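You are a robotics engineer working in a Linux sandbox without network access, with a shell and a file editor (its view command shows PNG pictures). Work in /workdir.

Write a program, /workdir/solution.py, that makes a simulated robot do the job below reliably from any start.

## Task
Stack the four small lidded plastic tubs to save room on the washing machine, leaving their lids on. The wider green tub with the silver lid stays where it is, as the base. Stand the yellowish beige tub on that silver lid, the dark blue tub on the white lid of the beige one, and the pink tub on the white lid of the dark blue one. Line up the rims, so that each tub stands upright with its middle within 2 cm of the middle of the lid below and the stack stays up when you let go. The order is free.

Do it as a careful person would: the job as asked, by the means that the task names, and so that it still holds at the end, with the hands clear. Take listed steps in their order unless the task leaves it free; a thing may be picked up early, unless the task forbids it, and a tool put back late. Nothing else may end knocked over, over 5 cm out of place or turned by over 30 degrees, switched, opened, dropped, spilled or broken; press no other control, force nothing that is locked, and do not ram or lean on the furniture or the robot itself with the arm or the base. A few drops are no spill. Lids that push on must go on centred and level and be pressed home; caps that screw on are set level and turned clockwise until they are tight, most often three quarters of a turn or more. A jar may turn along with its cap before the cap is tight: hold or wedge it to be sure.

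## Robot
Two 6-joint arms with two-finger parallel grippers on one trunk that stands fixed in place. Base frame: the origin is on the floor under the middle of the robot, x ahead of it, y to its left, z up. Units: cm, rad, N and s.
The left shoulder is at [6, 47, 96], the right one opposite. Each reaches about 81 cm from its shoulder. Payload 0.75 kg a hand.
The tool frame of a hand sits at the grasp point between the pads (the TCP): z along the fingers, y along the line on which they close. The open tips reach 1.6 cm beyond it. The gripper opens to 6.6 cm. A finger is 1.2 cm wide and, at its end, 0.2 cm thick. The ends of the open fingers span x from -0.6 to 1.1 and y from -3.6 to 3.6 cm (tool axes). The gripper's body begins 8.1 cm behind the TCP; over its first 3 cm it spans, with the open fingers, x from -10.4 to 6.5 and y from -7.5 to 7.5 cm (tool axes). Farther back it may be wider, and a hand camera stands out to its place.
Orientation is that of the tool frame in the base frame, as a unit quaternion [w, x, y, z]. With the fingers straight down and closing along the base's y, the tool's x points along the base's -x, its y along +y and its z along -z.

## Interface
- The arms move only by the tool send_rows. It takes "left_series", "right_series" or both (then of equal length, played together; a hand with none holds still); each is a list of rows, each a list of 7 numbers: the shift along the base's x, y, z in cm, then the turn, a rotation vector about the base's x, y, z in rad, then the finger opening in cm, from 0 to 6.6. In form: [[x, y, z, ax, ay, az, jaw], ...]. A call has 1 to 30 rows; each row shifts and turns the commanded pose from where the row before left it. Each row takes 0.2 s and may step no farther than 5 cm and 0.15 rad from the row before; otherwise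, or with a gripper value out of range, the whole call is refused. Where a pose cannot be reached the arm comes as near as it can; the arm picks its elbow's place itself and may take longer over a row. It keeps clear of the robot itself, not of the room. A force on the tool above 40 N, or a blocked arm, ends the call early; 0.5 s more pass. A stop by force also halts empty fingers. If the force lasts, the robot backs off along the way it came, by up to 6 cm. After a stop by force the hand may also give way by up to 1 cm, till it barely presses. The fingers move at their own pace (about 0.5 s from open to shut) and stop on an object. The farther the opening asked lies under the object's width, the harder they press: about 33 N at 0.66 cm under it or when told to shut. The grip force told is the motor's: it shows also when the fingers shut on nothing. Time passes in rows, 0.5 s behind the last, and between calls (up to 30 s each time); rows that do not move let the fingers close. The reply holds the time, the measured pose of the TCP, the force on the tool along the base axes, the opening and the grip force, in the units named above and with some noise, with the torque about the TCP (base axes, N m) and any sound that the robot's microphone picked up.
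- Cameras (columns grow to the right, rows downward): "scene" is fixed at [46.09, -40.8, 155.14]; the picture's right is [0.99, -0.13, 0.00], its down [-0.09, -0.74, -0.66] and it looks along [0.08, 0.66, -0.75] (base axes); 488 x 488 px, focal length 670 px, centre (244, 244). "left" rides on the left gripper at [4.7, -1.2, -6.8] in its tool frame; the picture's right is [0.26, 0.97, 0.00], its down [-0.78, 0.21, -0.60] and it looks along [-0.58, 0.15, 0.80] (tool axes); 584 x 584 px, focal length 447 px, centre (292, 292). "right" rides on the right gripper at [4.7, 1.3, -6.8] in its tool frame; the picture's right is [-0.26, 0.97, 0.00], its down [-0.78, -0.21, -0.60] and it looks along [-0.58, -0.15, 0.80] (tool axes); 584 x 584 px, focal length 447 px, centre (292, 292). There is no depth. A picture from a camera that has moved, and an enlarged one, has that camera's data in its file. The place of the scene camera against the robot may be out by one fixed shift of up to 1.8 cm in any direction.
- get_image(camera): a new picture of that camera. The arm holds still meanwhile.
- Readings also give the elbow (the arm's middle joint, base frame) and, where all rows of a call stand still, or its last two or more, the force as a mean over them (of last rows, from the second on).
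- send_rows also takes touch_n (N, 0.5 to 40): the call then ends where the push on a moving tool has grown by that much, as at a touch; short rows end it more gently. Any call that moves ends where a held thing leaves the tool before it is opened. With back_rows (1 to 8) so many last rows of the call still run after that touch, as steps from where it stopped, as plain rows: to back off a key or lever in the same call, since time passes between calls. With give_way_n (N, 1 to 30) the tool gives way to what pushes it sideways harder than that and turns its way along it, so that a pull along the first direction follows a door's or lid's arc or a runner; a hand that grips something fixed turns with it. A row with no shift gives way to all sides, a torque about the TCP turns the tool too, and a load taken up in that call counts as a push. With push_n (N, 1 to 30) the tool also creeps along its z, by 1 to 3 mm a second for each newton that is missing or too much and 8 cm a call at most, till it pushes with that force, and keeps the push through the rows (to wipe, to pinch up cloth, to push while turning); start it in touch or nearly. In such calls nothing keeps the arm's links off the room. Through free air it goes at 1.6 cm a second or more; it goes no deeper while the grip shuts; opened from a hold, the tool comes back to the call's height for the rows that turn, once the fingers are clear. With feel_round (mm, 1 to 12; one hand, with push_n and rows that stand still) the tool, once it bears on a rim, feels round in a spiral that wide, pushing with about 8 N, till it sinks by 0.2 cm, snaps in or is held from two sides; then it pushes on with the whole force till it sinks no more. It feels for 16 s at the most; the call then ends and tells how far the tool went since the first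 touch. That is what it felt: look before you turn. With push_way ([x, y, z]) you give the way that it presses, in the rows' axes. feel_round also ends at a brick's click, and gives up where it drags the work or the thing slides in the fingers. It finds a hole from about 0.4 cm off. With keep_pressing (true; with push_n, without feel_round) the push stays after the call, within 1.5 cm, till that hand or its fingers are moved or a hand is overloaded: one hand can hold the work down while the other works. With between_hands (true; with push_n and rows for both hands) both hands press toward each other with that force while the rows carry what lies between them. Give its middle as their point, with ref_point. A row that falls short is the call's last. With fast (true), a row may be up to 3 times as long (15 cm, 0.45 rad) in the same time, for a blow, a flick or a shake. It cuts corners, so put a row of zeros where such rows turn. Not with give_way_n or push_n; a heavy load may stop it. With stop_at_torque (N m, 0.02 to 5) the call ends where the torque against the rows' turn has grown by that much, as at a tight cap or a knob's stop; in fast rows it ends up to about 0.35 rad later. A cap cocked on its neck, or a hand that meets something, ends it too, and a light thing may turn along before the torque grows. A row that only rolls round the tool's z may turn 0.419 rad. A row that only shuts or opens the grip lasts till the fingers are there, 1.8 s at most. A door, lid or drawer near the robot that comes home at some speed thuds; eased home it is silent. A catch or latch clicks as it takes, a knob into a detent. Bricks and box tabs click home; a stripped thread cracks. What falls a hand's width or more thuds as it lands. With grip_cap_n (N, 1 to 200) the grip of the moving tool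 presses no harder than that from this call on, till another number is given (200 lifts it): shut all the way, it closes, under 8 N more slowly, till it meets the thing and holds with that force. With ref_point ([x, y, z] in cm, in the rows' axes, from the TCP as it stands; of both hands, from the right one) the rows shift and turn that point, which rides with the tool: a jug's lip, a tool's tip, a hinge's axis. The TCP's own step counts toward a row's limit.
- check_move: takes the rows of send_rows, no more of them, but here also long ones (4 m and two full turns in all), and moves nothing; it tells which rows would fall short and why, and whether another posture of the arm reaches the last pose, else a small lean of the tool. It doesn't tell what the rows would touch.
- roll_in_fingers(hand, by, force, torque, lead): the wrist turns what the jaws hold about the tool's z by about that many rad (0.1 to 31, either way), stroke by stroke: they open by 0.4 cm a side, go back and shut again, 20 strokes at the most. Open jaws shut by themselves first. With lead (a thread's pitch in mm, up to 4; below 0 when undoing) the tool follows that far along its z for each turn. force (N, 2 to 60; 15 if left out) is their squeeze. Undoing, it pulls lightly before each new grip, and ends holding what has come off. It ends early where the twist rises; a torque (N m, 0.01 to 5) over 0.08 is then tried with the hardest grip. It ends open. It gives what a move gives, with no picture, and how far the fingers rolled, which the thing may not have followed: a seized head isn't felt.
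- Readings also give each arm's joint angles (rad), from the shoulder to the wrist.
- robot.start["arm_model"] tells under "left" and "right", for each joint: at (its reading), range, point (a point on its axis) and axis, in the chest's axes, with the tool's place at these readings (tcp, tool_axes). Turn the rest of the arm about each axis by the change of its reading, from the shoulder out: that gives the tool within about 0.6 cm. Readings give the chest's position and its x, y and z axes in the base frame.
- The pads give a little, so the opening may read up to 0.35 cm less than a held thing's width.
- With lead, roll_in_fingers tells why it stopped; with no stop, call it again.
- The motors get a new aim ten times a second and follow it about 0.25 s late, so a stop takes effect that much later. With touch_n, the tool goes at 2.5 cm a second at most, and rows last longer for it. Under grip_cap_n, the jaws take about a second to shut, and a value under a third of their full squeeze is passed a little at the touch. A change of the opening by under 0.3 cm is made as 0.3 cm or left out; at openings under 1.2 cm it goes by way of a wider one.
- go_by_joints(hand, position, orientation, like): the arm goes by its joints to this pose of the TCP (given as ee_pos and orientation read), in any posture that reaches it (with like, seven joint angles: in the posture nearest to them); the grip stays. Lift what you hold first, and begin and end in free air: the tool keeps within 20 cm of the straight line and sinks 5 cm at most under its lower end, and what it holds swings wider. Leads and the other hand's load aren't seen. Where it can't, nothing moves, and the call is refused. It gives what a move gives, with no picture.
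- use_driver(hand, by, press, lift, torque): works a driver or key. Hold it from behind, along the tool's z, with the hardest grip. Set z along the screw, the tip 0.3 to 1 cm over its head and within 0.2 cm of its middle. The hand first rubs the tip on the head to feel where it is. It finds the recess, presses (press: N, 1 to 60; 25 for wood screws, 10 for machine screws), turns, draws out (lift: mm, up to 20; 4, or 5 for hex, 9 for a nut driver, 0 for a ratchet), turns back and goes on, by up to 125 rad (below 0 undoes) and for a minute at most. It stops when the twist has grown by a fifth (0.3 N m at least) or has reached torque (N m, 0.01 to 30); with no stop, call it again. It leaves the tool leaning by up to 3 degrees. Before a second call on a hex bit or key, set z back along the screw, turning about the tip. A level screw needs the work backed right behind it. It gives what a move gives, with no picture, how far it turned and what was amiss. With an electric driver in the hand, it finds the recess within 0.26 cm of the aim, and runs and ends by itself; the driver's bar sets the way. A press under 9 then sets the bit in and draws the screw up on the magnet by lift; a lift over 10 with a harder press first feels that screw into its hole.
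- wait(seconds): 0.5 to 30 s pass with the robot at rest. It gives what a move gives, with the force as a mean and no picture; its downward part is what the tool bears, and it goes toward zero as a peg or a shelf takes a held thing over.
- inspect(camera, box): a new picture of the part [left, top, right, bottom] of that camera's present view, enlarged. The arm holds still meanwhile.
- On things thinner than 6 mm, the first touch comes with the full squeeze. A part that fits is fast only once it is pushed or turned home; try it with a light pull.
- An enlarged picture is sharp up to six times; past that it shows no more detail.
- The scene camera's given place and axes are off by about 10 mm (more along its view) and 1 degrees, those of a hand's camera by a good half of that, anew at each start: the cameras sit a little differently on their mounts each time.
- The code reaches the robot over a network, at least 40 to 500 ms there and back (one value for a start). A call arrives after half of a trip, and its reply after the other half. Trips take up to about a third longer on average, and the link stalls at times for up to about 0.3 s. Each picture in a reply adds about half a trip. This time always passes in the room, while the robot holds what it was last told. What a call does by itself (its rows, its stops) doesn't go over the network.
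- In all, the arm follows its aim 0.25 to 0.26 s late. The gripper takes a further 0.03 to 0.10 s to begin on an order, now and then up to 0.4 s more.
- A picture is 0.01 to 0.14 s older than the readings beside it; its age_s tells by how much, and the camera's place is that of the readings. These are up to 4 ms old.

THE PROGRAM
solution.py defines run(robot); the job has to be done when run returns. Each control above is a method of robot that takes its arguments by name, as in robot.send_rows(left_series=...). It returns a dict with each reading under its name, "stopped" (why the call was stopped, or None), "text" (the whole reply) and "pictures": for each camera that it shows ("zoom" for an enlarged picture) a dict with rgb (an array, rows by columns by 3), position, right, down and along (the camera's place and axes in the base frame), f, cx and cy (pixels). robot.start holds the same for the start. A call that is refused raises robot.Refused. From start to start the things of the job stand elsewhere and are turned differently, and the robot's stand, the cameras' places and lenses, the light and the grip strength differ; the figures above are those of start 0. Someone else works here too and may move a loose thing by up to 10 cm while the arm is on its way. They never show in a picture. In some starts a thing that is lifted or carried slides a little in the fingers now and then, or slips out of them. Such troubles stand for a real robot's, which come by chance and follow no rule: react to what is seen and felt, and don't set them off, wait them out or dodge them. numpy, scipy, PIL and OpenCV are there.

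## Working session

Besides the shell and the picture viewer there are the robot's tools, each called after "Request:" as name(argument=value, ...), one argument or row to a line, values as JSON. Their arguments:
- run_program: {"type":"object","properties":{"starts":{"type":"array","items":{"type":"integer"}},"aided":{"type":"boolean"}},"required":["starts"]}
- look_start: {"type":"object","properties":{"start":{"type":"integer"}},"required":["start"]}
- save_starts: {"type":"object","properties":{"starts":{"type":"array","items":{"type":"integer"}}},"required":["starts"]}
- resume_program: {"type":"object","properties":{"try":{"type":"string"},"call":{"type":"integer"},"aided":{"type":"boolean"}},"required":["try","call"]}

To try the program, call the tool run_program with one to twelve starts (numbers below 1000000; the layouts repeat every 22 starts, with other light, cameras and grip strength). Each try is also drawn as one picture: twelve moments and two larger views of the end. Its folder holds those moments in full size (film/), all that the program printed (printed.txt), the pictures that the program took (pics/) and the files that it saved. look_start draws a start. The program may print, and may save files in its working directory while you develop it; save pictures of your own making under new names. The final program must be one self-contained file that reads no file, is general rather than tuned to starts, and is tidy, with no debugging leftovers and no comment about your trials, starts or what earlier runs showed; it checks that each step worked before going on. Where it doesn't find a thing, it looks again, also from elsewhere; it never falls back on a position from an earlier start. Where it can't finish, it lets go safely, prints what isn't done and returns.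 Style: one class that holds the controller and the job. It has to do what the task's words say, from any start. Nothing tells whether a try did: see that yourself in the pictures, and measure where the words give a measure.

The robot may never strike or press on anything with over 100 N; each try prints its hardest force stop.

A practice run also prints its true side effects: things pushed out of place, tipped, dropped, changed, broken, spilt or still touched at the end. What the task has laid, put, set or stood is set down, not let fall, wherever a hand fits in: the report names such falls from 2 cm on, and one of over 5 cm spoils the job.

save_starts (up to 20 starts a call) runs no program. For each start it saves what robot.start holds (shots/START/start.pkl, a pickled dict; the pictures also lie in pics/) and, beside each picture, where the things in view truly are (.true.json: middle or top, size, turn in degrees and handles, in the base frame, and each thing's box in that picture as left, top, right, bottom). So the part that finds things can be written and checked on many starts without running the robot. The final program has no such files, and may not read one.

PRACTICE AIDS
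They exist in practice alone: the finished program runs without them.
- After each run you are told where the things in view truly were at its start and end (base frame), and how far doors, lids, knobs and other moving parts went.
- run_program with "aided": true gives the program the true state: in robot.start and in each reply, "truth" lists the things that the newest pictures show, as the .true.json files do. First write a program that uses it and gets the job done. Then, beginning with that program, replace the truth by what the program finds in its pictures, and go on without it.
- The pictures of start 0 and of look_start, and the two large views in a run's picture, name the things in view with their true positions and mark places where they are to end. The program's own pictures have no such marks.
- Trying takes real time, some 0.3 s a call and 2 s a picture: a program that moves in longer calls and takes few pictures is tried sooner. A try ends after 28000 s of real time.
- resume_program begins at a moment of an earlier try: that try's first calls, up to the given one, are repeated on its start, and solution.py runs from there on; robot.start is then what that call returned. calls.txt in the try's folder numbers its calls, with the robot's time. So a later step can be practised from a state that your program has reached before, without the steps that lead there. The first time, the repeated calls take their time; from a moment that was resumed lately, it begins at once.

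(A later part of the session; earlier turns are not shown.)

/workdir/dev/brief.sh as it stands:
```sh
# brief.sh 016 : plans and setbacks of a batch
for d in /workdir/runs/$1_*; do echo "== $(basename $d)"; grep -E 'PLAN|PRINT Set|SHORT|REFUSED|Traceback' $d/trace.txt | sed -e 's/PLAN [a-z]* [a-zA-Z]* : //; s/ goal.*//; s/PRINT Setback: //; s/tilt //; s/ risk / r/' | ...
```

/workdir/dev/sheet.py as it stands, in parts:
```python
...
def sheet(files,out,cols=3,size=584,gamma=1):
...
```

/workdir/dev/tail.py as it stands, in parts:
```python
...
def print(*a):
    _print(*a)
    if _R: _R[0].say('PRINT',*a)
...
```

View /workdir/dev/a.png

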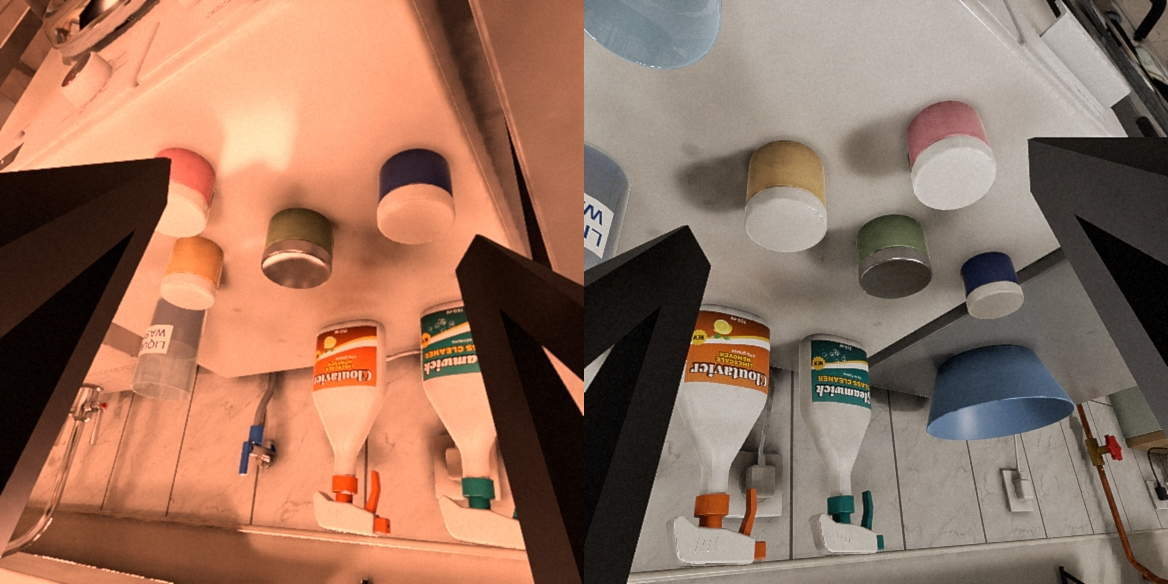

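Request:
run_program(
  starts=[48211,524287,31337,999983],
  aided=true,
)

```text
start 48211: the program ran to its end; ended at 437 s after 242 calls; force stops 0; side effects: none; picture: runs/020_start48211/film.png
truly, at the start (base frame, cm): body butter jar middle [55.0, -5.8, 87.5], turned 90.0 degrees; clay mask lid middle [57.0, 7.2, 89.8], turned 90.0 degrees; night cream jar middle [55.0, 20.2, 87.0], turned 90.0 degrees; body butter lid middle [55.0, -5.8, 90.8], turned 90.0 degrees; sugar scrub jar middle [45.0, 2.2, 87.0], turned 90.0 degrees; night cream lid middle [55.0, 20.2, 89.8], turned 90.0 degrees; sugar scrub lid middle [45.0, 2.2, 89.8], turned 90.0 degrees; tumble dryer start button middle [35.0, 32.5, 76.0], slid to -0.0 (shut 0.0, open 0.2); washing machine soap drawer middle [45.3, 13.6, 77.0], slid to 0.0 (shut 0.0, open 20.0); clay mask jar middle [57.0, 7.2, 87.0], turned 90.0 degrees; washing machine program dial middle [36.2, -4.5, 77.6], turned to -0.0 degrees (shut 0.0, open 315.0); tumble dryer power button middle [35.0, 43.0, 76.0], slid to -0.0 (shut 0.0, open 0.2)
truly, at the end (base frame, cm): body butter jar middle [55.0, -5.8, 87.5], turned 90.0 degrees; clay mask lid middle [57.0, 7.2, 89.8], turned 90.0 degrees; night cream jar middle [55.0, 20.2, 87.0], turned 90.0 degrees; body butter lid middle [55.0, -5.8, 90.8], turned 90.0 degrees; sugar scrub jar middle [45.0, 2.2, 87.0], turned 90.0 degrees; night cream lid middle [55.0, 20.2, 89.8], turned 90.0 degrees; dosing cup middle [44.6, -18.8, 88.5], turned 90.0 degrees; sugar scrub lid middle [45.0, 2.2, 89.8], turned 90.0 degrees; washing machine program dial middle [36.2, -4.5, 77.6], turned to -0.0 degrees (shut 0.0, open 315.0); washing machine power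 button middle [37.0, -20.0, 76.0], slid to -0.0 (shut 0.0, open 0.2); jug of liquid wash middle [64.6, -18.8, 91.5], turned -90.0 degrees; washing machine soap drawer middle [45.3, 13.6, 77.0], slid to 0.0 (shut 0.0, open 20.0); clay mask jar middle [57.0, 7.2, 87.0], turned 90.0 degrees
truly, parts that move: tumble dryer start button slides from 0 (shut) to 2 (open) mm: -0 at the start, -0 to -0 on the way, -0 at the end; washing machine soap drawer slides from 0 (shut) to 200 (open) mm: 0 at the start, 0 to 0 on the way, 0 at the end; washing machine program dial turns from 0 (shut) to 315 (open) degrees: -0 at the start, -0 to -0 on the way, -0 at the end; tumble dryer power button slides from 0 (shut) to 2 (open) mm: -0 at the start, -0 to -0 on the way, -0 at the end; tap spout turns from 0 (shut) to 60 (open) degrees: 0 at the start, 0 to 0 on the way, 0 at the end; washing machine power button slides from 0 (shut) to 2 (open) mm: -0 at the start, -0 to -0 on the way, -0 at the end; washing machine start button slides from 0 (shut) to 2 (open) mm: -0 at the start, -0 to -0 on the way, -0 at the end; tumble dryer program dial turns from 0 (shut) to 315 (open) degrees: -0 at the start, -0 to -0 on the way, -0 at the end
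Setback: the blue tub is not where it was.
Setback: the blue tub is not where it was.
Setback: the blue tub is not where it was.
Setback: the blue tub is not where it was.
Setback: the blue tub is not where it was.
Setback: the blue tub is not where it was.
Setback: the blue tub is not where it was.
Setback: the blue tub is not where it was.
Setback: the blue tub is not where it was.
Setback: the blue tub is not where it was.
Setback: the blue tub is not where it was.
Setback: the blue tub is not where it was.
Setback: the blue tub is not where it was.
Setback: the blue tub is not where it was.
Setback: the blue tub is not where it was.
Setback: the blue tub is not where it was.
Setback: the blue tub is not where it was.
Setback: the blue tub is not where it was.
Setback: the blue tub is not where it was.
Setback: the blue tub is not where it was.
Not done: the beige tub does not stand in the middle of the green tub's lid.
Not done: the blue tub does not stand in the middle of the beige tub's lid.
Not done: the pink tub does not stand in the middle of the blue tub's lid.

start 524287: the program ran to its end; ended at 281 s after 187 calls; force stops 0; side effects: none; picture: runs/020_start524287/film.png
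truly, at the start (base frame, cm): body butter jar middle [55.0, -6.2, 87.5], turned 90.0 degrees; clay mask lid middle [57.0, 6.8, 89.8], turned 90.0 degrees; night cream jar middle [55.0, 19.8, 87.0], turned 90.0 degrees; body butter lid middle [55.0, -6.2, 90.8], turned 90.0 degrees; sugar scrub jar middle [45.0, 1.8, 87.0], turned 90.0 degrees; night cream lid middle [55.0, 19.8, 89.8], turned 90.0 degrees; sugar scrub lid middle [45.0, 1.8, 89.8], turned 90.0 degrees; washing machine soap drawer middle [45.3, 13.6, 77.0], slid to 0.0 (shut 0.0, open 20.0); clay mask jar middle [57.0, 6.8, 87.0], turned 90.0 degrees; washing machine program dial middle [36.2, -4.5, 77.6], turned to -0.0 degrees (shut 0.0, open 315.0); tumble dryer start button middle [35.0, 32.5, 76.0], slid to -0.0 (shut 0.0, open 0.2); dosing cup middle [44.6, -19.2, 88.5], turned 90.0 degrees
truly, at the end (base frame, cm): body butter jar middle [56.9, 6.9, 93.0], turned 109.0 degrees; clay mask lid middle [57.0, 6.8, 89.8], turned 90.0 degrees; night cream jar middle [56.6, 7.0, 99.0], turned 81.0 degrees; body butter lid middle [56.9, 6.9, 96.3], turned 109.0 degrees; sugar scrub jar middle [56.5, 7.2, 104.4], turned 101.0 degrees; night cream lid middle [56.6, 7.0, 101.7], turned 81.0 degrees; dosing cup middle [44.6, -19.2, 88.5], turned 90.0 degrees; sugar scrub lid middle [56.5, 7.2, 107.2], turned 101.0 degrees; washing machine program dial middle [36.2, -4.5, 77.6], turned to -0.0 degrees (shut 0.0, open 315.0); jug of liquid wash middle [64.6, -19.2, 91.5], turned -90.0 degrees; washing machine soap drawer middle [45.3, 13.6, 77.0], slid to 0.0 (shut 0.0, open 20.0); clay mask jar middle [57.0, 6.8, 87.0], turned 90.0 degrees
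truly, parts that move: washing machine soap drawer slides from 0 (shut) to 200 (open) mm: 0 at the start, 0 to 0 on the way, 0 at the end; washing machine program dial turns from 0 (shut) to 315 (open) degrees: -0 at the start, -0 to -0 on the way, -0 at the end; tumble dryer start button slides from 0 (shut) to 2 (open) mm: -0 at the start, -0 to -0 on the way, -0 at the end; tumble dryer program dial turns from 0 (shut) to 315 (open) degrees: -0 at the start, -0 to -0 on the way, -0 at the end; tumble dryer power button slides from 0 (shut) to 2 (open) mm: -0 at the start, -0 to -0 on the way, -0 at the end; washing machine power button slides from 0 (shut) to 2 (open) mm: -0 at the start, -0 to -0 on the way, -0 at the end; washing machine start button slides from 0 (shut) to 2 (open) mm: -0 at the start, -0 to -0 on the way, -0 at the end; limescale remover spray trigger turns from 0 (shut) to 20 (open) degrees: -0 at the start, -0 to -0 on the way, -0 at the end
Setback: the right arm's move is cut short: stopped in row 5 (right hand): the held thing left the tool; the commanded pose is now the measured one.
The tubs are stacked, 0.2, 0.3, 0.2 cm off the middles of the lids below.

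start 31337: the program ran to its end; ended at 232 s after 157 calls; force stops 0; side effects: none; picture: runs/020_start31337/film.png
truly, at the start (base frame, cm): body butter jar middle [55.0, -5.8, 87.5], turned 90.0 degrees; clay mask lid middle [57.0, 7.2, 89.8], turned 90.0 degrees; night cream jar middle [55.0, 20.2, 87.0], turned 90.0 degrees; body butter lid middle [55.0, -5.8, 90.8], turned 90.0 degrees; sugar scrub jar middle [45.0, 2.2, 87.0], turned 90.0 degrees; night cream lid middle [55.0, 20.2, 89.8], turned 90.0 degrees; sugar scrub lid middle [45.0, 2.2, 89.8], turned 90.0 degrees; washing machine program dial middle [36.2, -4.5, 77.6], turned to -0.0 degrees (shut 0.0, open 315.0); washing machine soap drawer middle [45.3, 13.6, 77.0], slid to 0.0 (shut 0.0, open 20.0); clay mask jar middle [57.0, 7.2, 87.0], turned 90.0 degrees; dosing cup middle [44.6, -18.8, 88.5], turned 90.0 degrees
truly, at the end (base frame, cm): body butter jar middle [57.0, 7.3, 93.0], turned 114.0 degrees; clay mask lid middle [57.0, 7.2, 89.8], turned 90.0 degrees; night cream jar middle [56.6, 7.6, 98.9], turned 83.0 degrees; body butter lid middle [57.0, 7.3, 96.2], turned 114.0 degrees; sugar scrub jar middle [56.7, 7.8, 104.4], turned 98.0 degrees; night cream lid middle [56.6, 7.6, 101.7], turned 83.0 degrees; dosing cup middle [44.6, -18.8, 88.5], turned 90.0 degrees; sugar scrub lid middle [56.7, 7.8, 107.2], turned 98.0 degrees; washing machine program dial middle [36.2, -4.5, 77.6], turned to -0.0 degrees (shut 0.0, open 315.0); jug of liquid wash middle [64.6, -18.8, 91.5], turned -90.0 degrees; washing machine soap drawer middle [45.3, 13.6, 77.0], slid to 0.0 (shut 0.0, open 20.0); clay mask jar middle [57.0, 7.2, 87.0], turned 90.0 degrees
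truly, parts that move: washing machine program dial turns from 0 (shut) to 315 (open) degrees: -0 at the start, -0 to -0 on the way, -0 at the end; washing machine soap drawer slides from 0 (shut) to 200 (open) mm: 0 at the start, 0 to 0 on the way, 0 at the end; tumble dryer power button slides from 0 (shut) to 2 (open) mm: -0 at the start, -0 to -0 on the way, -0 at the end; tumble dryer start button slides from 0 (shut) to 2 (open) mm: -0 at the start, -0 to -0 on the way, -0 at the end; tap spout turns from 0 (shut) to 60 (open) degrees: 0 at the start, 0 to 0 on the way, 0 at the end; washing machine power button slides from 0 (shut) to 2 (open) mm: -0 at the start, -0 to -0 on the way, -0 at the end; washing machine start button slides from 0 (shut) to 2 (open) mm: -0 at the start, -0 to -0 on the way, -0 at the end; limescale remover spray trigger turns from 0 (shut) to 20 (open) degrees: -0 at the start, -0 to -0 on the way, -0 at the end
The tubs are stacked, 0.1, 0.6, 0.3 cm off the middles of the lids below.

start 999983: the program ran to its end; ended at 279 s after 164 calls; force stops 0; side effects: none; picture: runs/020_start999983/film.png
truly, at the start (base frame, cm): body butter jar middle [55.0, -4.1, 87.5], turned 90.0 degrees; clay mask lid middle [57.0, 8.9, 89.8], turned 90.0 degrees; night cream jar middle [55.0, 21.9, 87.0], turned 90.0 degrees; body butter lid middle [55.0, -4.1, 90.8], turned 90.0 degrees; sugar scrub jar middle [45.0, 3.9, 87.0], turned 90.0 degrees; night cream lid middle [55.0, 21.9, 89.8], turned 90.0 degrees; sugar scrub lid middle [45.0, 3.9, 89.8], turned 90.0 degrees; clay mask jar middle [57.0, 8.9, 87.0], turned 90.0 degrees; washing machine soap drawer middle [45.3, 13.6, 77.0], slid to 0.0 (shut 0.0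, open 20.0); tumble dryer start button middle [35.0, 32.5, 76.0], slid to -0.0 (shut 0.0, open 0.2); washing machine program dial middle [36.2, -4.5, 77.6], turned to -0.0 degrees (shut 0.0, open 315.0); dosing cup middle [44.6, -17.1, 88.5], turned 90.0 degrees; tumble dryer power button middle [35.0, 43.0, 76.0], slid to -0.0 (shut 0.0, open 0.2)
truly, at the end (base frame, cm): body butter jar middle [57.0, 9.1, 93.0], turned 100.0 degrees; clay mask lid middle [57.0, 8.9, 89.8], turned 90.0 degrees; night cream jar middle [57.0, 9.1, 99.0], turned 81.0 degrees; body butter lid middle [57.0, 9.1, 96.3], turned 100.0 degrees; sugar scrub jar middle [56.7, 9.1, 104.4], turned 100.0 degrees; night cream lid middle [57.0, 9.2, 101.7], turned 81.0 degrees; dosing cup middle [44.6, -17.1, 88.5], turned 90.0 degrees; sugar scrub lid middle [56.7, 9.1, 107.2], turned 100.0 degrees; tumble dryer start button middle [35.0, 32.5, 76.0], slid to -0.0 (shut 0.0, open 0.2); washing machine program dial middle [36.2, -4.5, 77.6], turned to -0.0 degrees (shut 0.0, open 315.0); jug of liquid wash middle [64.6, -17.1, 91.5], turned -90.0 degrees; washing machine soap drawer middle [45.3, 13.6, 77.0], slid to 0.0 (shut 0.0, open 20.0); clay mask jar middle [57.0, 8.9, 87.0], turned 90.0 degrees; washing machine start button middle [37.0, -30.5, 76.0], slid to -0.0 (shut 0.0, open 0.2); tumble dryer program dial middle [34.2, 58.5, 77.6], turned to -0.0 degrees (shut 0.0, open 315.0)
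truly, parts that move: washing machine soap drawer slides from 0 (shut) to 200 (open) mm: 0 at the start, 0 to 0 on the way, 0 at the end; tumble dryer start button slides from 0 (shut) to 2 (open) mm: -0 at the start, -0 to -0 on the way, -0 at the end; washing machine program dial turns from 0 (shut) to 315 (open) degrees: -0 at the start, -0 to -0 on the way, -0 at the end; tumble dryer power button slides from 0 (shut) to 2 (open) mm: -0 at the start, -0 to -0 on the way, -0 at the end; tumble dryer program dial turns from 0 (shut) to 315 (open) degrees: -0 at the start, -0 to -0 on the way, -0 at the end; washing machine start button slides from 0 (shut) to 2 (open) mm: -0 at the start, -0 to -0 on the way, -0 at the end; washing machine power button slides from 0 (shut) to 2 (open) mm: -0 at the start, -0 to -0 on the way, -0 at the end; limescale remover spray trigger turns from 0 (shut) to 20 (open) degrees: -0 at the start, -0 to -0 on the way, -0 at the end
The tubs are stacked, 0.2, 0.1, 0.3 cm off the middles of the lids below.
```

```bash
cd /workdir/dev; export OMP_NUM_THREADS=1 OPENBLAS_NUM_THREADS=1; grep -E 'look|mount|PLAN|PRINT' ../runs/020_start48211/trace.txt | head -22 | cut -c1-260; cat score.py; sh brief.sh 020 | cut -c1-400
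cat > casts.py <<'E'
"""colour cast of each camera over all saved pictures"""
import glob,sys,numpy as np,cv2,os
from PIL import Image
out=[]
files=sorted(glob.glob('../shots/*/pics/000_*.png')+glob.glob('../runs/*/pics/000_*.png'))
seen=set()
for f in files:
    cam=os.path.basename(f)[4:-4]; st=f.split('/')[2].split('start')[-1]
    if cam=='scene' or (st,cam) in seen: continue
    seen.add((st,cam))
    rgb=np.asarray(Image.open(f).convert('RGB'),np.float32); logs=np.log(cv2.GaussianBlur(rgb,(0,0),1.0)+4); ch=(logs[...,[0,2]]-logs[...,[1]])[::4,::4]; g=np.exp(logs).mean(2)[::4,::4]
    b=g>np.percentile(g,60); m=np.median(ch[b],axis=0)
    out.append((np.linalg.norm(m),st,cam,m.round(2).tolist(),int(np.percentile(g,85)),round(float((rgb.max(2)>250).mean()),2)))
out.sort(reverse=True); print(len(out)); [print(o) for o in out[:16]]
print(np.percentile([o[0] for o in out],[10,50,90,97]).round(2)); print('level',np.percentile([o[4] for o in out],[0,2,10,50,90,98,100]))
E
python casts.py
```

```text
[4] mount left True
[4] look left beige[52.1, -7.8, 84.7] e[-2.9, -2.0, -0.3]; pink[53.7, 18.0, 84.7] e[8.7, 15.8, -0.3] | be*(0.59 0.93 0.79 d1.03 a5.6) pi*(0.62 0.99 1.00 d0.12 a1.9) LOST ['blue', 'green']
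[6] look left beige e[-2.2, -1.9, -0.4]; pink[53.7, 18.3, 84.6] | be(0.63 0.76 1.00 d0.54 a0.2) pi(0.45 0.98 1.00 d0.22 a1.0) LOST ['blue', 'green']
[8] look left pink e[8.7, 16.0, -0.4] | pi(0.34 0.98 1.00 d0.31 a1.0) LOST ['blue', 'green']
[11] look left beige e[-2.0, -1.9, -0.4]; pink e[8.8, 16.1, -0.4] | be(0.52 0.86 1.00 d0.19 a0.3) pi(0.52 0.98 1.00 d0.08 a0.4) LOST ['blue', 'green']
[15] mount right True
[15] look right beige e[-0.1, 0.1, -0.3]; blue[56.0, 21.1, 84.7] e[1.0, 0.9, -0.3]; green[57.5, 7.5, 84.7] e[0.5, 0.3, -0.3]; pink[45.1, 2.8, 84.7] e[0.1, 0.6, -0.3] | gr*(0.92 0.88 1.00 d0.65 a4.9) be(0.78 0.95 1.00 d4.05 a1.5) bl*(0.87 0.99 0.84 d1.70 a3.4) 
[17] look right beige e[-0.4, 0.3, -0.3]; blue e[-0.3, 0.9, -0.3]; green e[-0.4, 0.5, -0.3]; pink e[-0.4, 0.5, -0.3] | gr(0.68 0.77 0.88 d0.76 a0.3) be(0.90 0.88 1.00 d0.35 a0.4) bl(0.84 1.00 0.57 d0.22 a1.2) pi(0.75 0.94 1.00 d0.15 a0.6) 
[19] look right beige e[-0.5, 0.2, -0.3]; green e[-0.5, 0.3, -0.3]; pink e[-0.5, 0.3, -0.3] | gr(0.96 0.89 0.67 d0.28 a1.3) be(0.90 0.99 1.00 d0.25 a0.6) pi(0.93 0.98 0.60 d0.18 a0.5) 
[22] look right beige e[-0.4, 0.2, -0.3]; blue e[-0.4, 0.6, -0.3]; green e[-0.4, 0.3, -0.3]; pink e[-0.5, 0.3, -0.3] | gr(0.94 0.93 1.00 d0.41 a1.0) be(0.90 0.97 1.00 d0.18 a0.8) bl(0.89 0.99 0.83 d0.08 a1.0) pi(0.89 0.97 1.00 d0.16 a0.3) 
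[22] PLAN beige green : beige -> pink right tilt 29.0 risk 1.28 goal [44.5, 2.5, 90.2] cpu 5.0
[26] look left beige e[-0.2, -0.0, -0.3]; pink e[-0.2, 0.0, -0.2] | be(0.68 0.95 0.76 d0.23 a1.6) pi(0.41 0.97 1.00 d0.34 a0.0) LOST ['blue', 'green']
[27] look right beige e[-0.4, -0.2, -0.1]; green e[-0.3, -0.2, -0.1] | gr(0.95 0.96 0.49 d0.27 a0.7) be(0.94 0.92 0.94 d0.17 a0.3) LOST ['blue']
[27] PRINT Setback: the blue tub is not where it was.
[32] look left beige e[-0.5, -0.2, -0.1]; pink e[-0.4, -0.2, -0.1] | be(0.65 0.86 0.90 d0.12 a0.7) pi(0.45 0.97 0.68 d0.18 a0.3) LOST ['blue', 'green']
[33] look right beige e[-0.5, -0.2, -0.1]; blue e[-0.3, -0.1, -0.1]; green e[-0.4, -0.2, -0.1]; pink e[-0.4, -0.2, -0.1] | gr(0.92 0.84 1.00 d0.38 a0.7) be(0.91 0.98 1.00 d0.11 a0.3) bl(0.89 0.91 0.84 d0.08 a0.9) pi(0.88 0.92 1.00 d0.03 a0.1) 
[33] PLAN beige green : beige -> pink right tilt 29.0 risk 1.24 goal [44.6, 2.0, 90.4] cpu 3.0
[37] look left beige e[-0.4, -0.3, -0.1]; pink e[-0.4, -0.2, -0.1] | be(0.69 0.81 0.77 d0.20 a0.4) pi(0.41 0.93 1.00 d0.09 a0.5) LOST ['blue', 'green']
[38] look right beige e[-0.5, -0.3, -0.1]; green e[-0.4, -0.3, -0.1] | gr(0.96 0.95 0.45 d0.13 a0.6) be(0.94 0.94 0.91 d0.05 a0.2) LOST ['blue']
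[38] PRINT Setback: the blue tub is not where it was.
[43] look left beige e[-0.5, -0.3, -0.1]; pink e[-0.4, -0.2, -0.1] | be(0.70 0.91 0.89 d0.06 a0.7) pi(0.46 0.93 0.62 d0.18 a0.2) LOST ['blue', 'green']
[44] look right beige e[-0.5, -0.3, -0.1]; blue e[-0.3, -0.1, -0.1]; green e[-0.4, -0.3, -0.1]; pink e[-0.4, -0.2, -0.1] | gr(0.92 0.86 1.00 d0.31 a0.8) be(0.91 0.98 1.00 d0.08 a0.3) bl(0.88 0.93 0.86 d0.11 a0.9) pi(0.90 0.89 1.00 d0.04 a0.3) 
"""score.py [-v] run[:upto] ... : feed logged pictures to the filter and score it against the truth"""
from replay import *
from multiprocessing import Pool
import collections,time,cv2
cv2.setNumThreads(1)
V='-v' in sys.argv
def feed(M,path,upto,hook=None):
    L=load(path)[:upto]; r=M._Rec(Stub(L)); C=collections.Counter(); bad=[]; errs=[]; tilts=[]
    class J(M._Dbg):
        def track(s,view,name):
            if hook: hook(s,view,name,len(r.log)-1,L)
            s._n=len(s._fits); o=super().track(view,name)
            if o is not None:
                t=s.tubs[name]; kind='held' if t.holder is view.arm else 'carried' if t.holder else 'on' if t.support else 'near' if s.in_camera(view,name)[0][2]<17 else 'far'
                res='miss' if not o else 'ok' if len(s._fits)-s._n==1 and '*' not in s._fits[-1] else 'reloc'
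                C[kind,res]+=1
                if res!='ok': bad.append('%d:%s%s%s'%(len(r.log)-1,name[:2],kind[0],('LOST' if name in s.lost else '') if res=='miss' else '*'))
            return o
    j=J(r)
    for i,(n,k,rep) in enumerate(L[1:],1):
        r.note(rep); r.log.append(None)
        if 'refused' in rep: continue
        if n=='get_image':
            a=j.arms[k['camera']]
            if a.held: j.loosen(a.held,[0.1,0.1,0.1,0.015,0.015,0])
            for nm in j.tubs:
                if not j.tubs[nm].holder and np.linalg.norm(j.foot(nm)+3*M.UP-j.tool(a).position)<7: j.loosen(nm,[.15,.15,0,0,0,0])
            v=j.study(a,rep['pictures'][k['camera']])
            if i>20 and 'green' in j.tubs:
                T=r.truth; e=lambda nm:(lambda p:p.position+p.axes[:,2]*M.TUBS[nm].body/2-T[M._N[nm]+' jar']['centre'])(j.pose(nm))
                for nm in v.seen-{'green'}:
                    if M._N[nm]+' jar' in r.fresh:
                        d=np.linalg.norm(e(nm)-e('green')); errs.append(d)
                        if d>0.7: bad.append('E%d:%s%.1f'%(i,nm[:2],d))
                        if j.tubs[nm].holder: tilts.append(np.degrees(np.arccos(min(j.pose(nm).axes[2,2],1)))-(r.fresh[M._N[nm]+' jar'].get('tilt') or 0))
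        else:
            old={s:j.angles(a) for s,a in j.arms.items()}; j.readings.update(rep)
            for s,a in j.arms.items():
                if s+'_series' in k:
                    j.loosen(s+' joints',0.0005+0.004*np.minimum(np.abs(j.angles(a)-old[s]),0.5)); jaw=k[s+'_series'][-1][6]; w=j.width(a)
                    if a.held and w<4.5: nm,f=a.held,j.foot(a.held); a.held=None; j.stand(nm,f,3.0); j.lost.add(nm)
                    elif a.held and jaw>0: nm,f=a.held,j.foot(a.held); a.held=None; j.stand(nm,f,0.5)
                    elif not a.held and jaw==0 and w>4.5: j.hold(a,min(j.tubs,key=lambda nm:np.linalg.norm(j.foot(nm)+3*M.UP-j.tool(a).position)))
    return j,r,C,bad,errs,tilts
def one(arg):
    path,_,upto=arg.partition(':'); M=module(); t=time.time()
    j,r,C,bad,errs,tilts=feed(M,'../runs/'+path,int(upto or 9999))
    open('/tmp/tr_%s.txt'%path,'w').write('\n'.join(r.lines))
    return '%s %.0fs '%(path,time.time()-t)+' '.join('%s %d/%d/%d'%(k,C[k,'ok'],C[k,'reloc'],C[k,'miss']) for k in('far','near','on','held','carried'))+' | err med %.2f p95 %.2f tilt rms %.1f'%(np.median(errs),np.percentile(errs,95),np.sqrt(np.mean(np.square(tilts or [0]))))+('\n     '+' '.join(bad[:45]) if V else '')
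if __name__=='__main__':
    with Pool(2) as p:
        for o in p.imap(one,[a for a in sys.argv[1:] if a!='-v']): print(o,flush=True)
== 020_start31337
[22] beige -> pink right 29.0 r1.24;[57] beige -> green left 41.0 r1.0;[93] blue -> beige left 53.0 r1.5;[127] pink -> blue left 53.0 r1.5;
== 020_start48211
[22] beige -> pink right 29.0 r1.28;[27] the blue tub is not where it was.;[33] beige -> pink right 29.0 r1.24;[38] the blue tub is not where it was.;[44] beige -> pink right 29.0 r1.24;[49] the blue tub is not where it was.;[55] beige -> pink right 29.0 r1.23;[60] the blue tub is not where it was.;[66] beige -> pink right 29.0 r1.22;[71] the blue tub is not where it was.;[77] beige -> pink right 
== 020_start524287
[22] beige -> pink right 32.0 r1.06;[38] the right arm's move is cut short: stopped in row 5 (right hand): the held thing left the tool; the comma;[47] beige -> pink right 38.0 r1.0;[85] beige -> green left 41.0 r1.0;[123] blue -> beige left 53.0 r1.5;[157] pink -> blue left 53.0 r1.5;
== 020_start999983
[22] pink -> None left 41.0 r1.0;[60] beige -> green left 47.0 r2.3;[96] blue -> beige left 53.0 r1.5;[130] pink -> blue left 53.0 r1.5;
172
(np.float32(0.53546923), '48211', 'left', [0.44999998807907104, -0.28999999165534973], 176, 0.14)
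(np.float32(0.22673476), '16', 'right', [0.17000000178813934, -0.15000000596046448], 209, 0.04)
(np.float32(0.21455951), '21', 'left', [0.1599999964237213, -0.14000000059604645], 199, 0.02)
(np.float32(0.17381321), '2207', 'left', [0.10999999940395355, -0.12999999523162842], 166, 0.0)
(np.float32(0.16722424), '28', 'right', [0.09000000357627869, -0.14000000059604645], 183, 0.0)
(np.float32(0.16602947), '29', 'left', [0.019999999552965164, -0.1599999964237213], 174, 0.0)
(np.float32(0.16592169), '2219', 'right', [0.12999999523162842, -0.10000000149011612], 166, 0.0)
(np.float32(0.14684795), '611953', 'right', [0.07000000029802322, -0.12999999523162842], 217, 0.06)
(np.float32(0.14283298), '39', 'left', [0.07000000029802322, -0.11999999731779099], 190, 0.0)
(np.float32(0.13993858), '2209', 'right', [0.07999999821186066, -0.10999999940395355], 184, 0.0)
(np.float32(0.13769503), '2210', 'right', [0.029999999329447746, -0.12999999523162842], 168, 0.0)
(np.float32(0.13551916), '36', 'right', [0.05999999865889549, -0.11999999731779099], 166, 0.0)
(np.float32(0.13496834), '39', 'right', [0.07000000029802322, -0.11999999731779099], 176, 0.0)
(np.float32(0.13455974), '2207', 'right', [0.05000000074505806, -0.11999999731779099], 167, 0.0)
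(np.float32(0.13379157), '2216', 'left', [0.09000000357627869, -0.10000000149011612], 217, 0.04)
(np.float32(0.1335469), '2204', 'left', [0.07999999821186066, -0.10999999940395355], 192, 0.0)
[0.04 0.08 0.13 0.17]
level [155.   165.42 176.   196.5  218.9  232.32 258.  ]
```

```bash
cd /workdir; sed -n 84,112p runs/019_start524287/calls.txt | tr '\n' ';'; ls runs/019_start524287/pics | grep png | sed -n 40,64p | tr '\n' ' '; sed -n 1,12p dev/sheet.py; cat dev/replay.py | head -30
```

```text
84 141.8 s get_image;85 143.9 s send_rows;86 146.8 s send_rows;87 149.0 s send_rows;88 149.9 s go_by_joints;89 153.4 s send_rows;90 154.2 s go_by_joints;91 154.6 s get_image;92 155.1 s get_image;93 159.7 s send_rows;94 159.9 s get_image;95 160.3 s get_image;96 162.6 s send_rows;97 162.7 s get_image;98 165.3 s send_rows;99 165.5 s get_image;100 168.4 s send_rows;101 168.6 s get_image;102 170.3 s send_rows;103 170.4 s get_image;104 172.5 s send_rows;105 172.7 s get_image;106 174.2 s send_rows;107 174.4 s get_image;108 176.6 s send_rows;109 179.1 s send_rows;110 180.0 s go_by_joints;111 182.8 s send_rows;112 186.7 s send_rows;100_left.png 101_right.png 103_left.png 104_right.png 113_left.png 114_right.png 116_left.png 117_right.png 120_left.png 122_left.png 124_left.png 126_left.png 129_left.png 131_left.png 139_left.png 140_right.png 144_left.png 146_left.png 148_left.png 152_left.png 155_right.png 157_right.png 160_right.png 163_right.png 167_left.png import sys
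from PIL import Image, ImageDraw
import numpy as np
def sheet(files,out,cols=3,size=584,gamma=1):
    rows=(len(files)+cols-1)//cols
    im=Image.new('RGB',(size*cols,size*rows))
    for i,f in enumerate(files):
        p=Image.open(f).convert('RGB') if isinstance(f,str) else Image.fromarray(f)
        if gamma!=1: p=Image.fromarray((255*(np.array(p)/255.)**gamma).astype('uint8'))
        p=p.resize((size,size),Image.LANCZOS)
        ImageDraw.Draw(p).text((5,5),f.split('/')[-1] if isinstance(f,str) else str(i),fill=(255,0,0))
        im.paste(p,(size*(i%cols),size*(i//cols)))
import sys,pickle,os,importlib.util
sys.path.insert(0,'/workdir/dev')
import numpy as np
import glob
def load(path):
    return [c for f in sorted(glob.glob(path+'/log*.pkl')) for c in pickle.load(open(f,'rb'))]
class End(Exception): pass
class Stub:
    class Refused(Exception): pass
    def __init__(s,L,upto=None): s.L=L; s.i=0; s.start=L[0][2]; s.upto=upto or len(L)
    def __getattr__(s,name):
        def g(**k):
            s.i+=1
            if s.i>=s.upto: raise End()
            n,kk,r=s.L[s.i]
            if n!=name or kk.get('camera')!=k.get('camera'): raise End(f'diverged at {s.i}: {n} vs {name}')
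            return r
        return g
def module(path=None):
    src=open(path).read() if path else open("/workdir/dev/main.py").read()+open('/workdir/dev/tail.py').read()
    import types; m=types.ModuleType('sol'); exec(compile(src,'sol','exec'),m.__dict__); return m
def survey_only(M,path,upto=None):
    """feed the pictures of the survey to the filter, whatever the moves were"""
    L=pickle.load(open(path,'rb')); r=M._Rec(Stub(L)); j=M._Dbg(r); views=[]
    for i,(n,k,rep) in enumerate(L[1:],1):
        r.note(rep); r.log.append(None)
        if n in('get_image','inspect'):
            views.append(j.study(j.arms[k['camera']],list(rep['pictures'].values())[0]))
            if n=='inspect' and upto is None or i==upto: break
        else:
```

Request:
save_starts(
  starts=[5000,5001,5002,5003,5004,5005,5006,5007,5008,5009,5010,5011,5012,5013,5014,5015,5016,5017,5018,5019],
)

```text
shots/5000: start.pkl, pics/000_scene.true.json, pics/000_right.true.json, pics/000_left.true.json
shots/5001: start.pkl, pics/000_scene.true.json, pics/000_right.true.json, pics/000_left.true.json
shots/5002: start.pkl, pics/000_scene.true.json, pics/000_right.true.json, pics/000_left.true.json
shots/5003: start.pkl, pics/000_scene.true.json, pics/000_right.true.json, pics/000_left.true.json
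shots/5004: start.pkl, pics/000_scene.true.json, pics/000_right.true.json, pics/000_left.true.json
shots/5005: start.pkl, pics/000_scene.true.json, pics/000_right.true.json, pics/000_left.true.json
shots/5006: start.pkl, pics/000_scene.true.json, pics/000_right.true.json, pics/000_left.true.json
shots/5007: start.pkl, pics/000_scene.true.json, pics/000_right.true.json, pics/000_left.true.json
shots/5008: start.pkl, pics/000_scene.true.json, pics/000_right.true.json, pics/000_left.true.json
shots/5009: start.pkl, pics/000_scene.true.json, pics/000_right.true.json, pics/000_left.true.json
shots/5010: start.pkl, pics/000_scene.true.json, pics/000_right.true.json, pics/000_left.true.json
shots/5011: start.pkl, pics/000_scene.true.json, pics/000_right.true.json, pics/000_left.true.json
shots/5012: start.pkl, pics/000_scene.true.json, pics/000_right.true.json, pics/000_left.true.json
shots/5013: start.pkl, pics/000_scene.true.json, pics/000_right.true.json, pics/000_left.true.json
shots/5014: start.pkl, pics/000_scene.true.json, pics/000_right.true.json, pics/000_left.true.json
shots/5015: start.pkl, pics/000_scene.true.json, pics/000_right.true.json, pics/000_left.true.json
shots/5016: start.pkl, pics/000_scene.true.json, pics/000_right.true.json, pics/000_left.true.json
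shots/5017: start.pkl, pics/000_scene.true.json, pics/000_right.true.json, pics/000_left.true.json
shots/5018: start.pkl, pics/000_scene.true.json, pics/000_right.true.json, pics/000_left.true.json
shots/5019: start.pkl, pics/000_scene.true.json, pics/000_right.true.json, pics/000_left.true.json
```

```bash
cd /workdir/dev; python - <<'E'
from sheet import sheet
p='../runs/019_start524287/pics/'
sheet([p+n+'.png' for n in ('116_left','117_right','126_left','129_left','131_left','140_right')],'a.png',3,400)
E
sed -n 100,116p ../runs/019_start524287/calls.txt | tr '\n' ';'; grep -n -A14 'PLAN' ../runs/020_start524287/trace.txt | grep -v look | sed -n 1,1p >/dev/null; sed -n '/^\[34\]/,/^\[46\]/p' ../runs/020_start524287/trace.txt | cut -c1-230
```

```text
100 168.4 s send_rows;101 168.6 s get_image;102 170.3 s send_rows;103 170.4 s get_image;104 172.5 s send_rows;105 172.7 s get_image;106 174.2 s send_rows;107 174.4 s get_image;108 176.6 s send_rows;109 179.1 s send_rows;110 180.0 s go_by_joints;111 182.8 s send_rows;112 186.7 s send_rows;113 187.5 s go_by_joints;114 187.7 s get_image;115 188.2 s get_image;116 191.0 s send_rows;[34] jaw right 0.0 5.85 22.0 F [-7.9, -8.2, 1.0]
[35] look right beige[54.7, -6.2, 85.0] e[-0.3, -0.1, -0.0] | be(0.98 0.92 0.62 d0.05 a0.3) 
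[35]     hold [0.03, 0.01, -0.11] tilt 32.1 side -0.3 lean [0.1, -0.2] w 5.85
[36] move right t 67.6 [54.7, -6.2, 87.0] err(rad,lat,z) [0.01, 0.27, 0.56] lean [-0.3, -0.4] q [0.71, 0.7, 1.12, -0.0, 0.75, -0.04] F [2.1, 1.5, -11.2] w 5.85
[37] look right beige[54.5, -6.0, 87.5] e[-0.4, -0.1, -0.0] | be(0.98 0.85 0.60 d0.12 a0.1) 
[37]     hold [0.05, -0.07, -0.08] tilt 32.1 side -0.3 lean [-0.3, -0.4] w 5.85
[38] STOP stopped in row 5 (right hand): the held thing left the tool; the commanded pose is now the measured one | ['t: 70.0']
[38] move right t 70.0 [54.7, -6.2, 93.4] err(rad,lat,z) [0.14, 0.13, 0.6] lean [-0.8, -0.3] q [0.71, 0.65, 0.97, -0.01, 0.93, -0.04] F [2.2, 1.7, 1.2] w 0.0
[38] PRINT Setback: the right arm's move is cut short: stopped in row 5 (right hand): the held thing left the tool; the commanded pose is now the measured one.
[39] move left t 72.3 [33.2, 25.5, 109.0] err(rad,lat,z) [-0.16, 0.14, 0.1] lean [-0.4, 0.2] q [0.66, -0.3, 1.83, 0.0, 1.21, 0.01] F [-9.6, 6.9, -7.6] w 6.6
[41] jaw right 6.6 6.6 0.0 F [9.7, 7.6, 4.1]
[43] joint right t 78.4 [49.6, -9.8, 103.2] err [0.14, 0.17, -0.03] q [0.71, 0.53, 0.95, -0.0, 1.28, -0.05] F [-0.1, -0.7, -8.9] w 6.6
[44] move right t 82.9 [36.2, -14.9, 109.0] err(rad,lat,z) [0.17, 0.01, -0.3] lean [0.2, 0.1] q [0.82, 0.02, 1.51, 0.0, 1.2, -0.06] F [12.1, 12.4, 4.2] w 6.6
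[46] look left beige e[-0.4, -0.0, -0.0]; blue e[-0.3, 0.1, -0.0]; green e[-0.3, 0.1, -0.0]; pink e[-0.3, 0.1, -0.0] | gr(0.93 0.95 1.00 d0.06 a0.7) be(0.93 0.98 0.52 d2.02 a0.4) bl(0.85 0.99 1.00 d0.06 a0.4) pi(0.94 0.99 0.80 d0.
```

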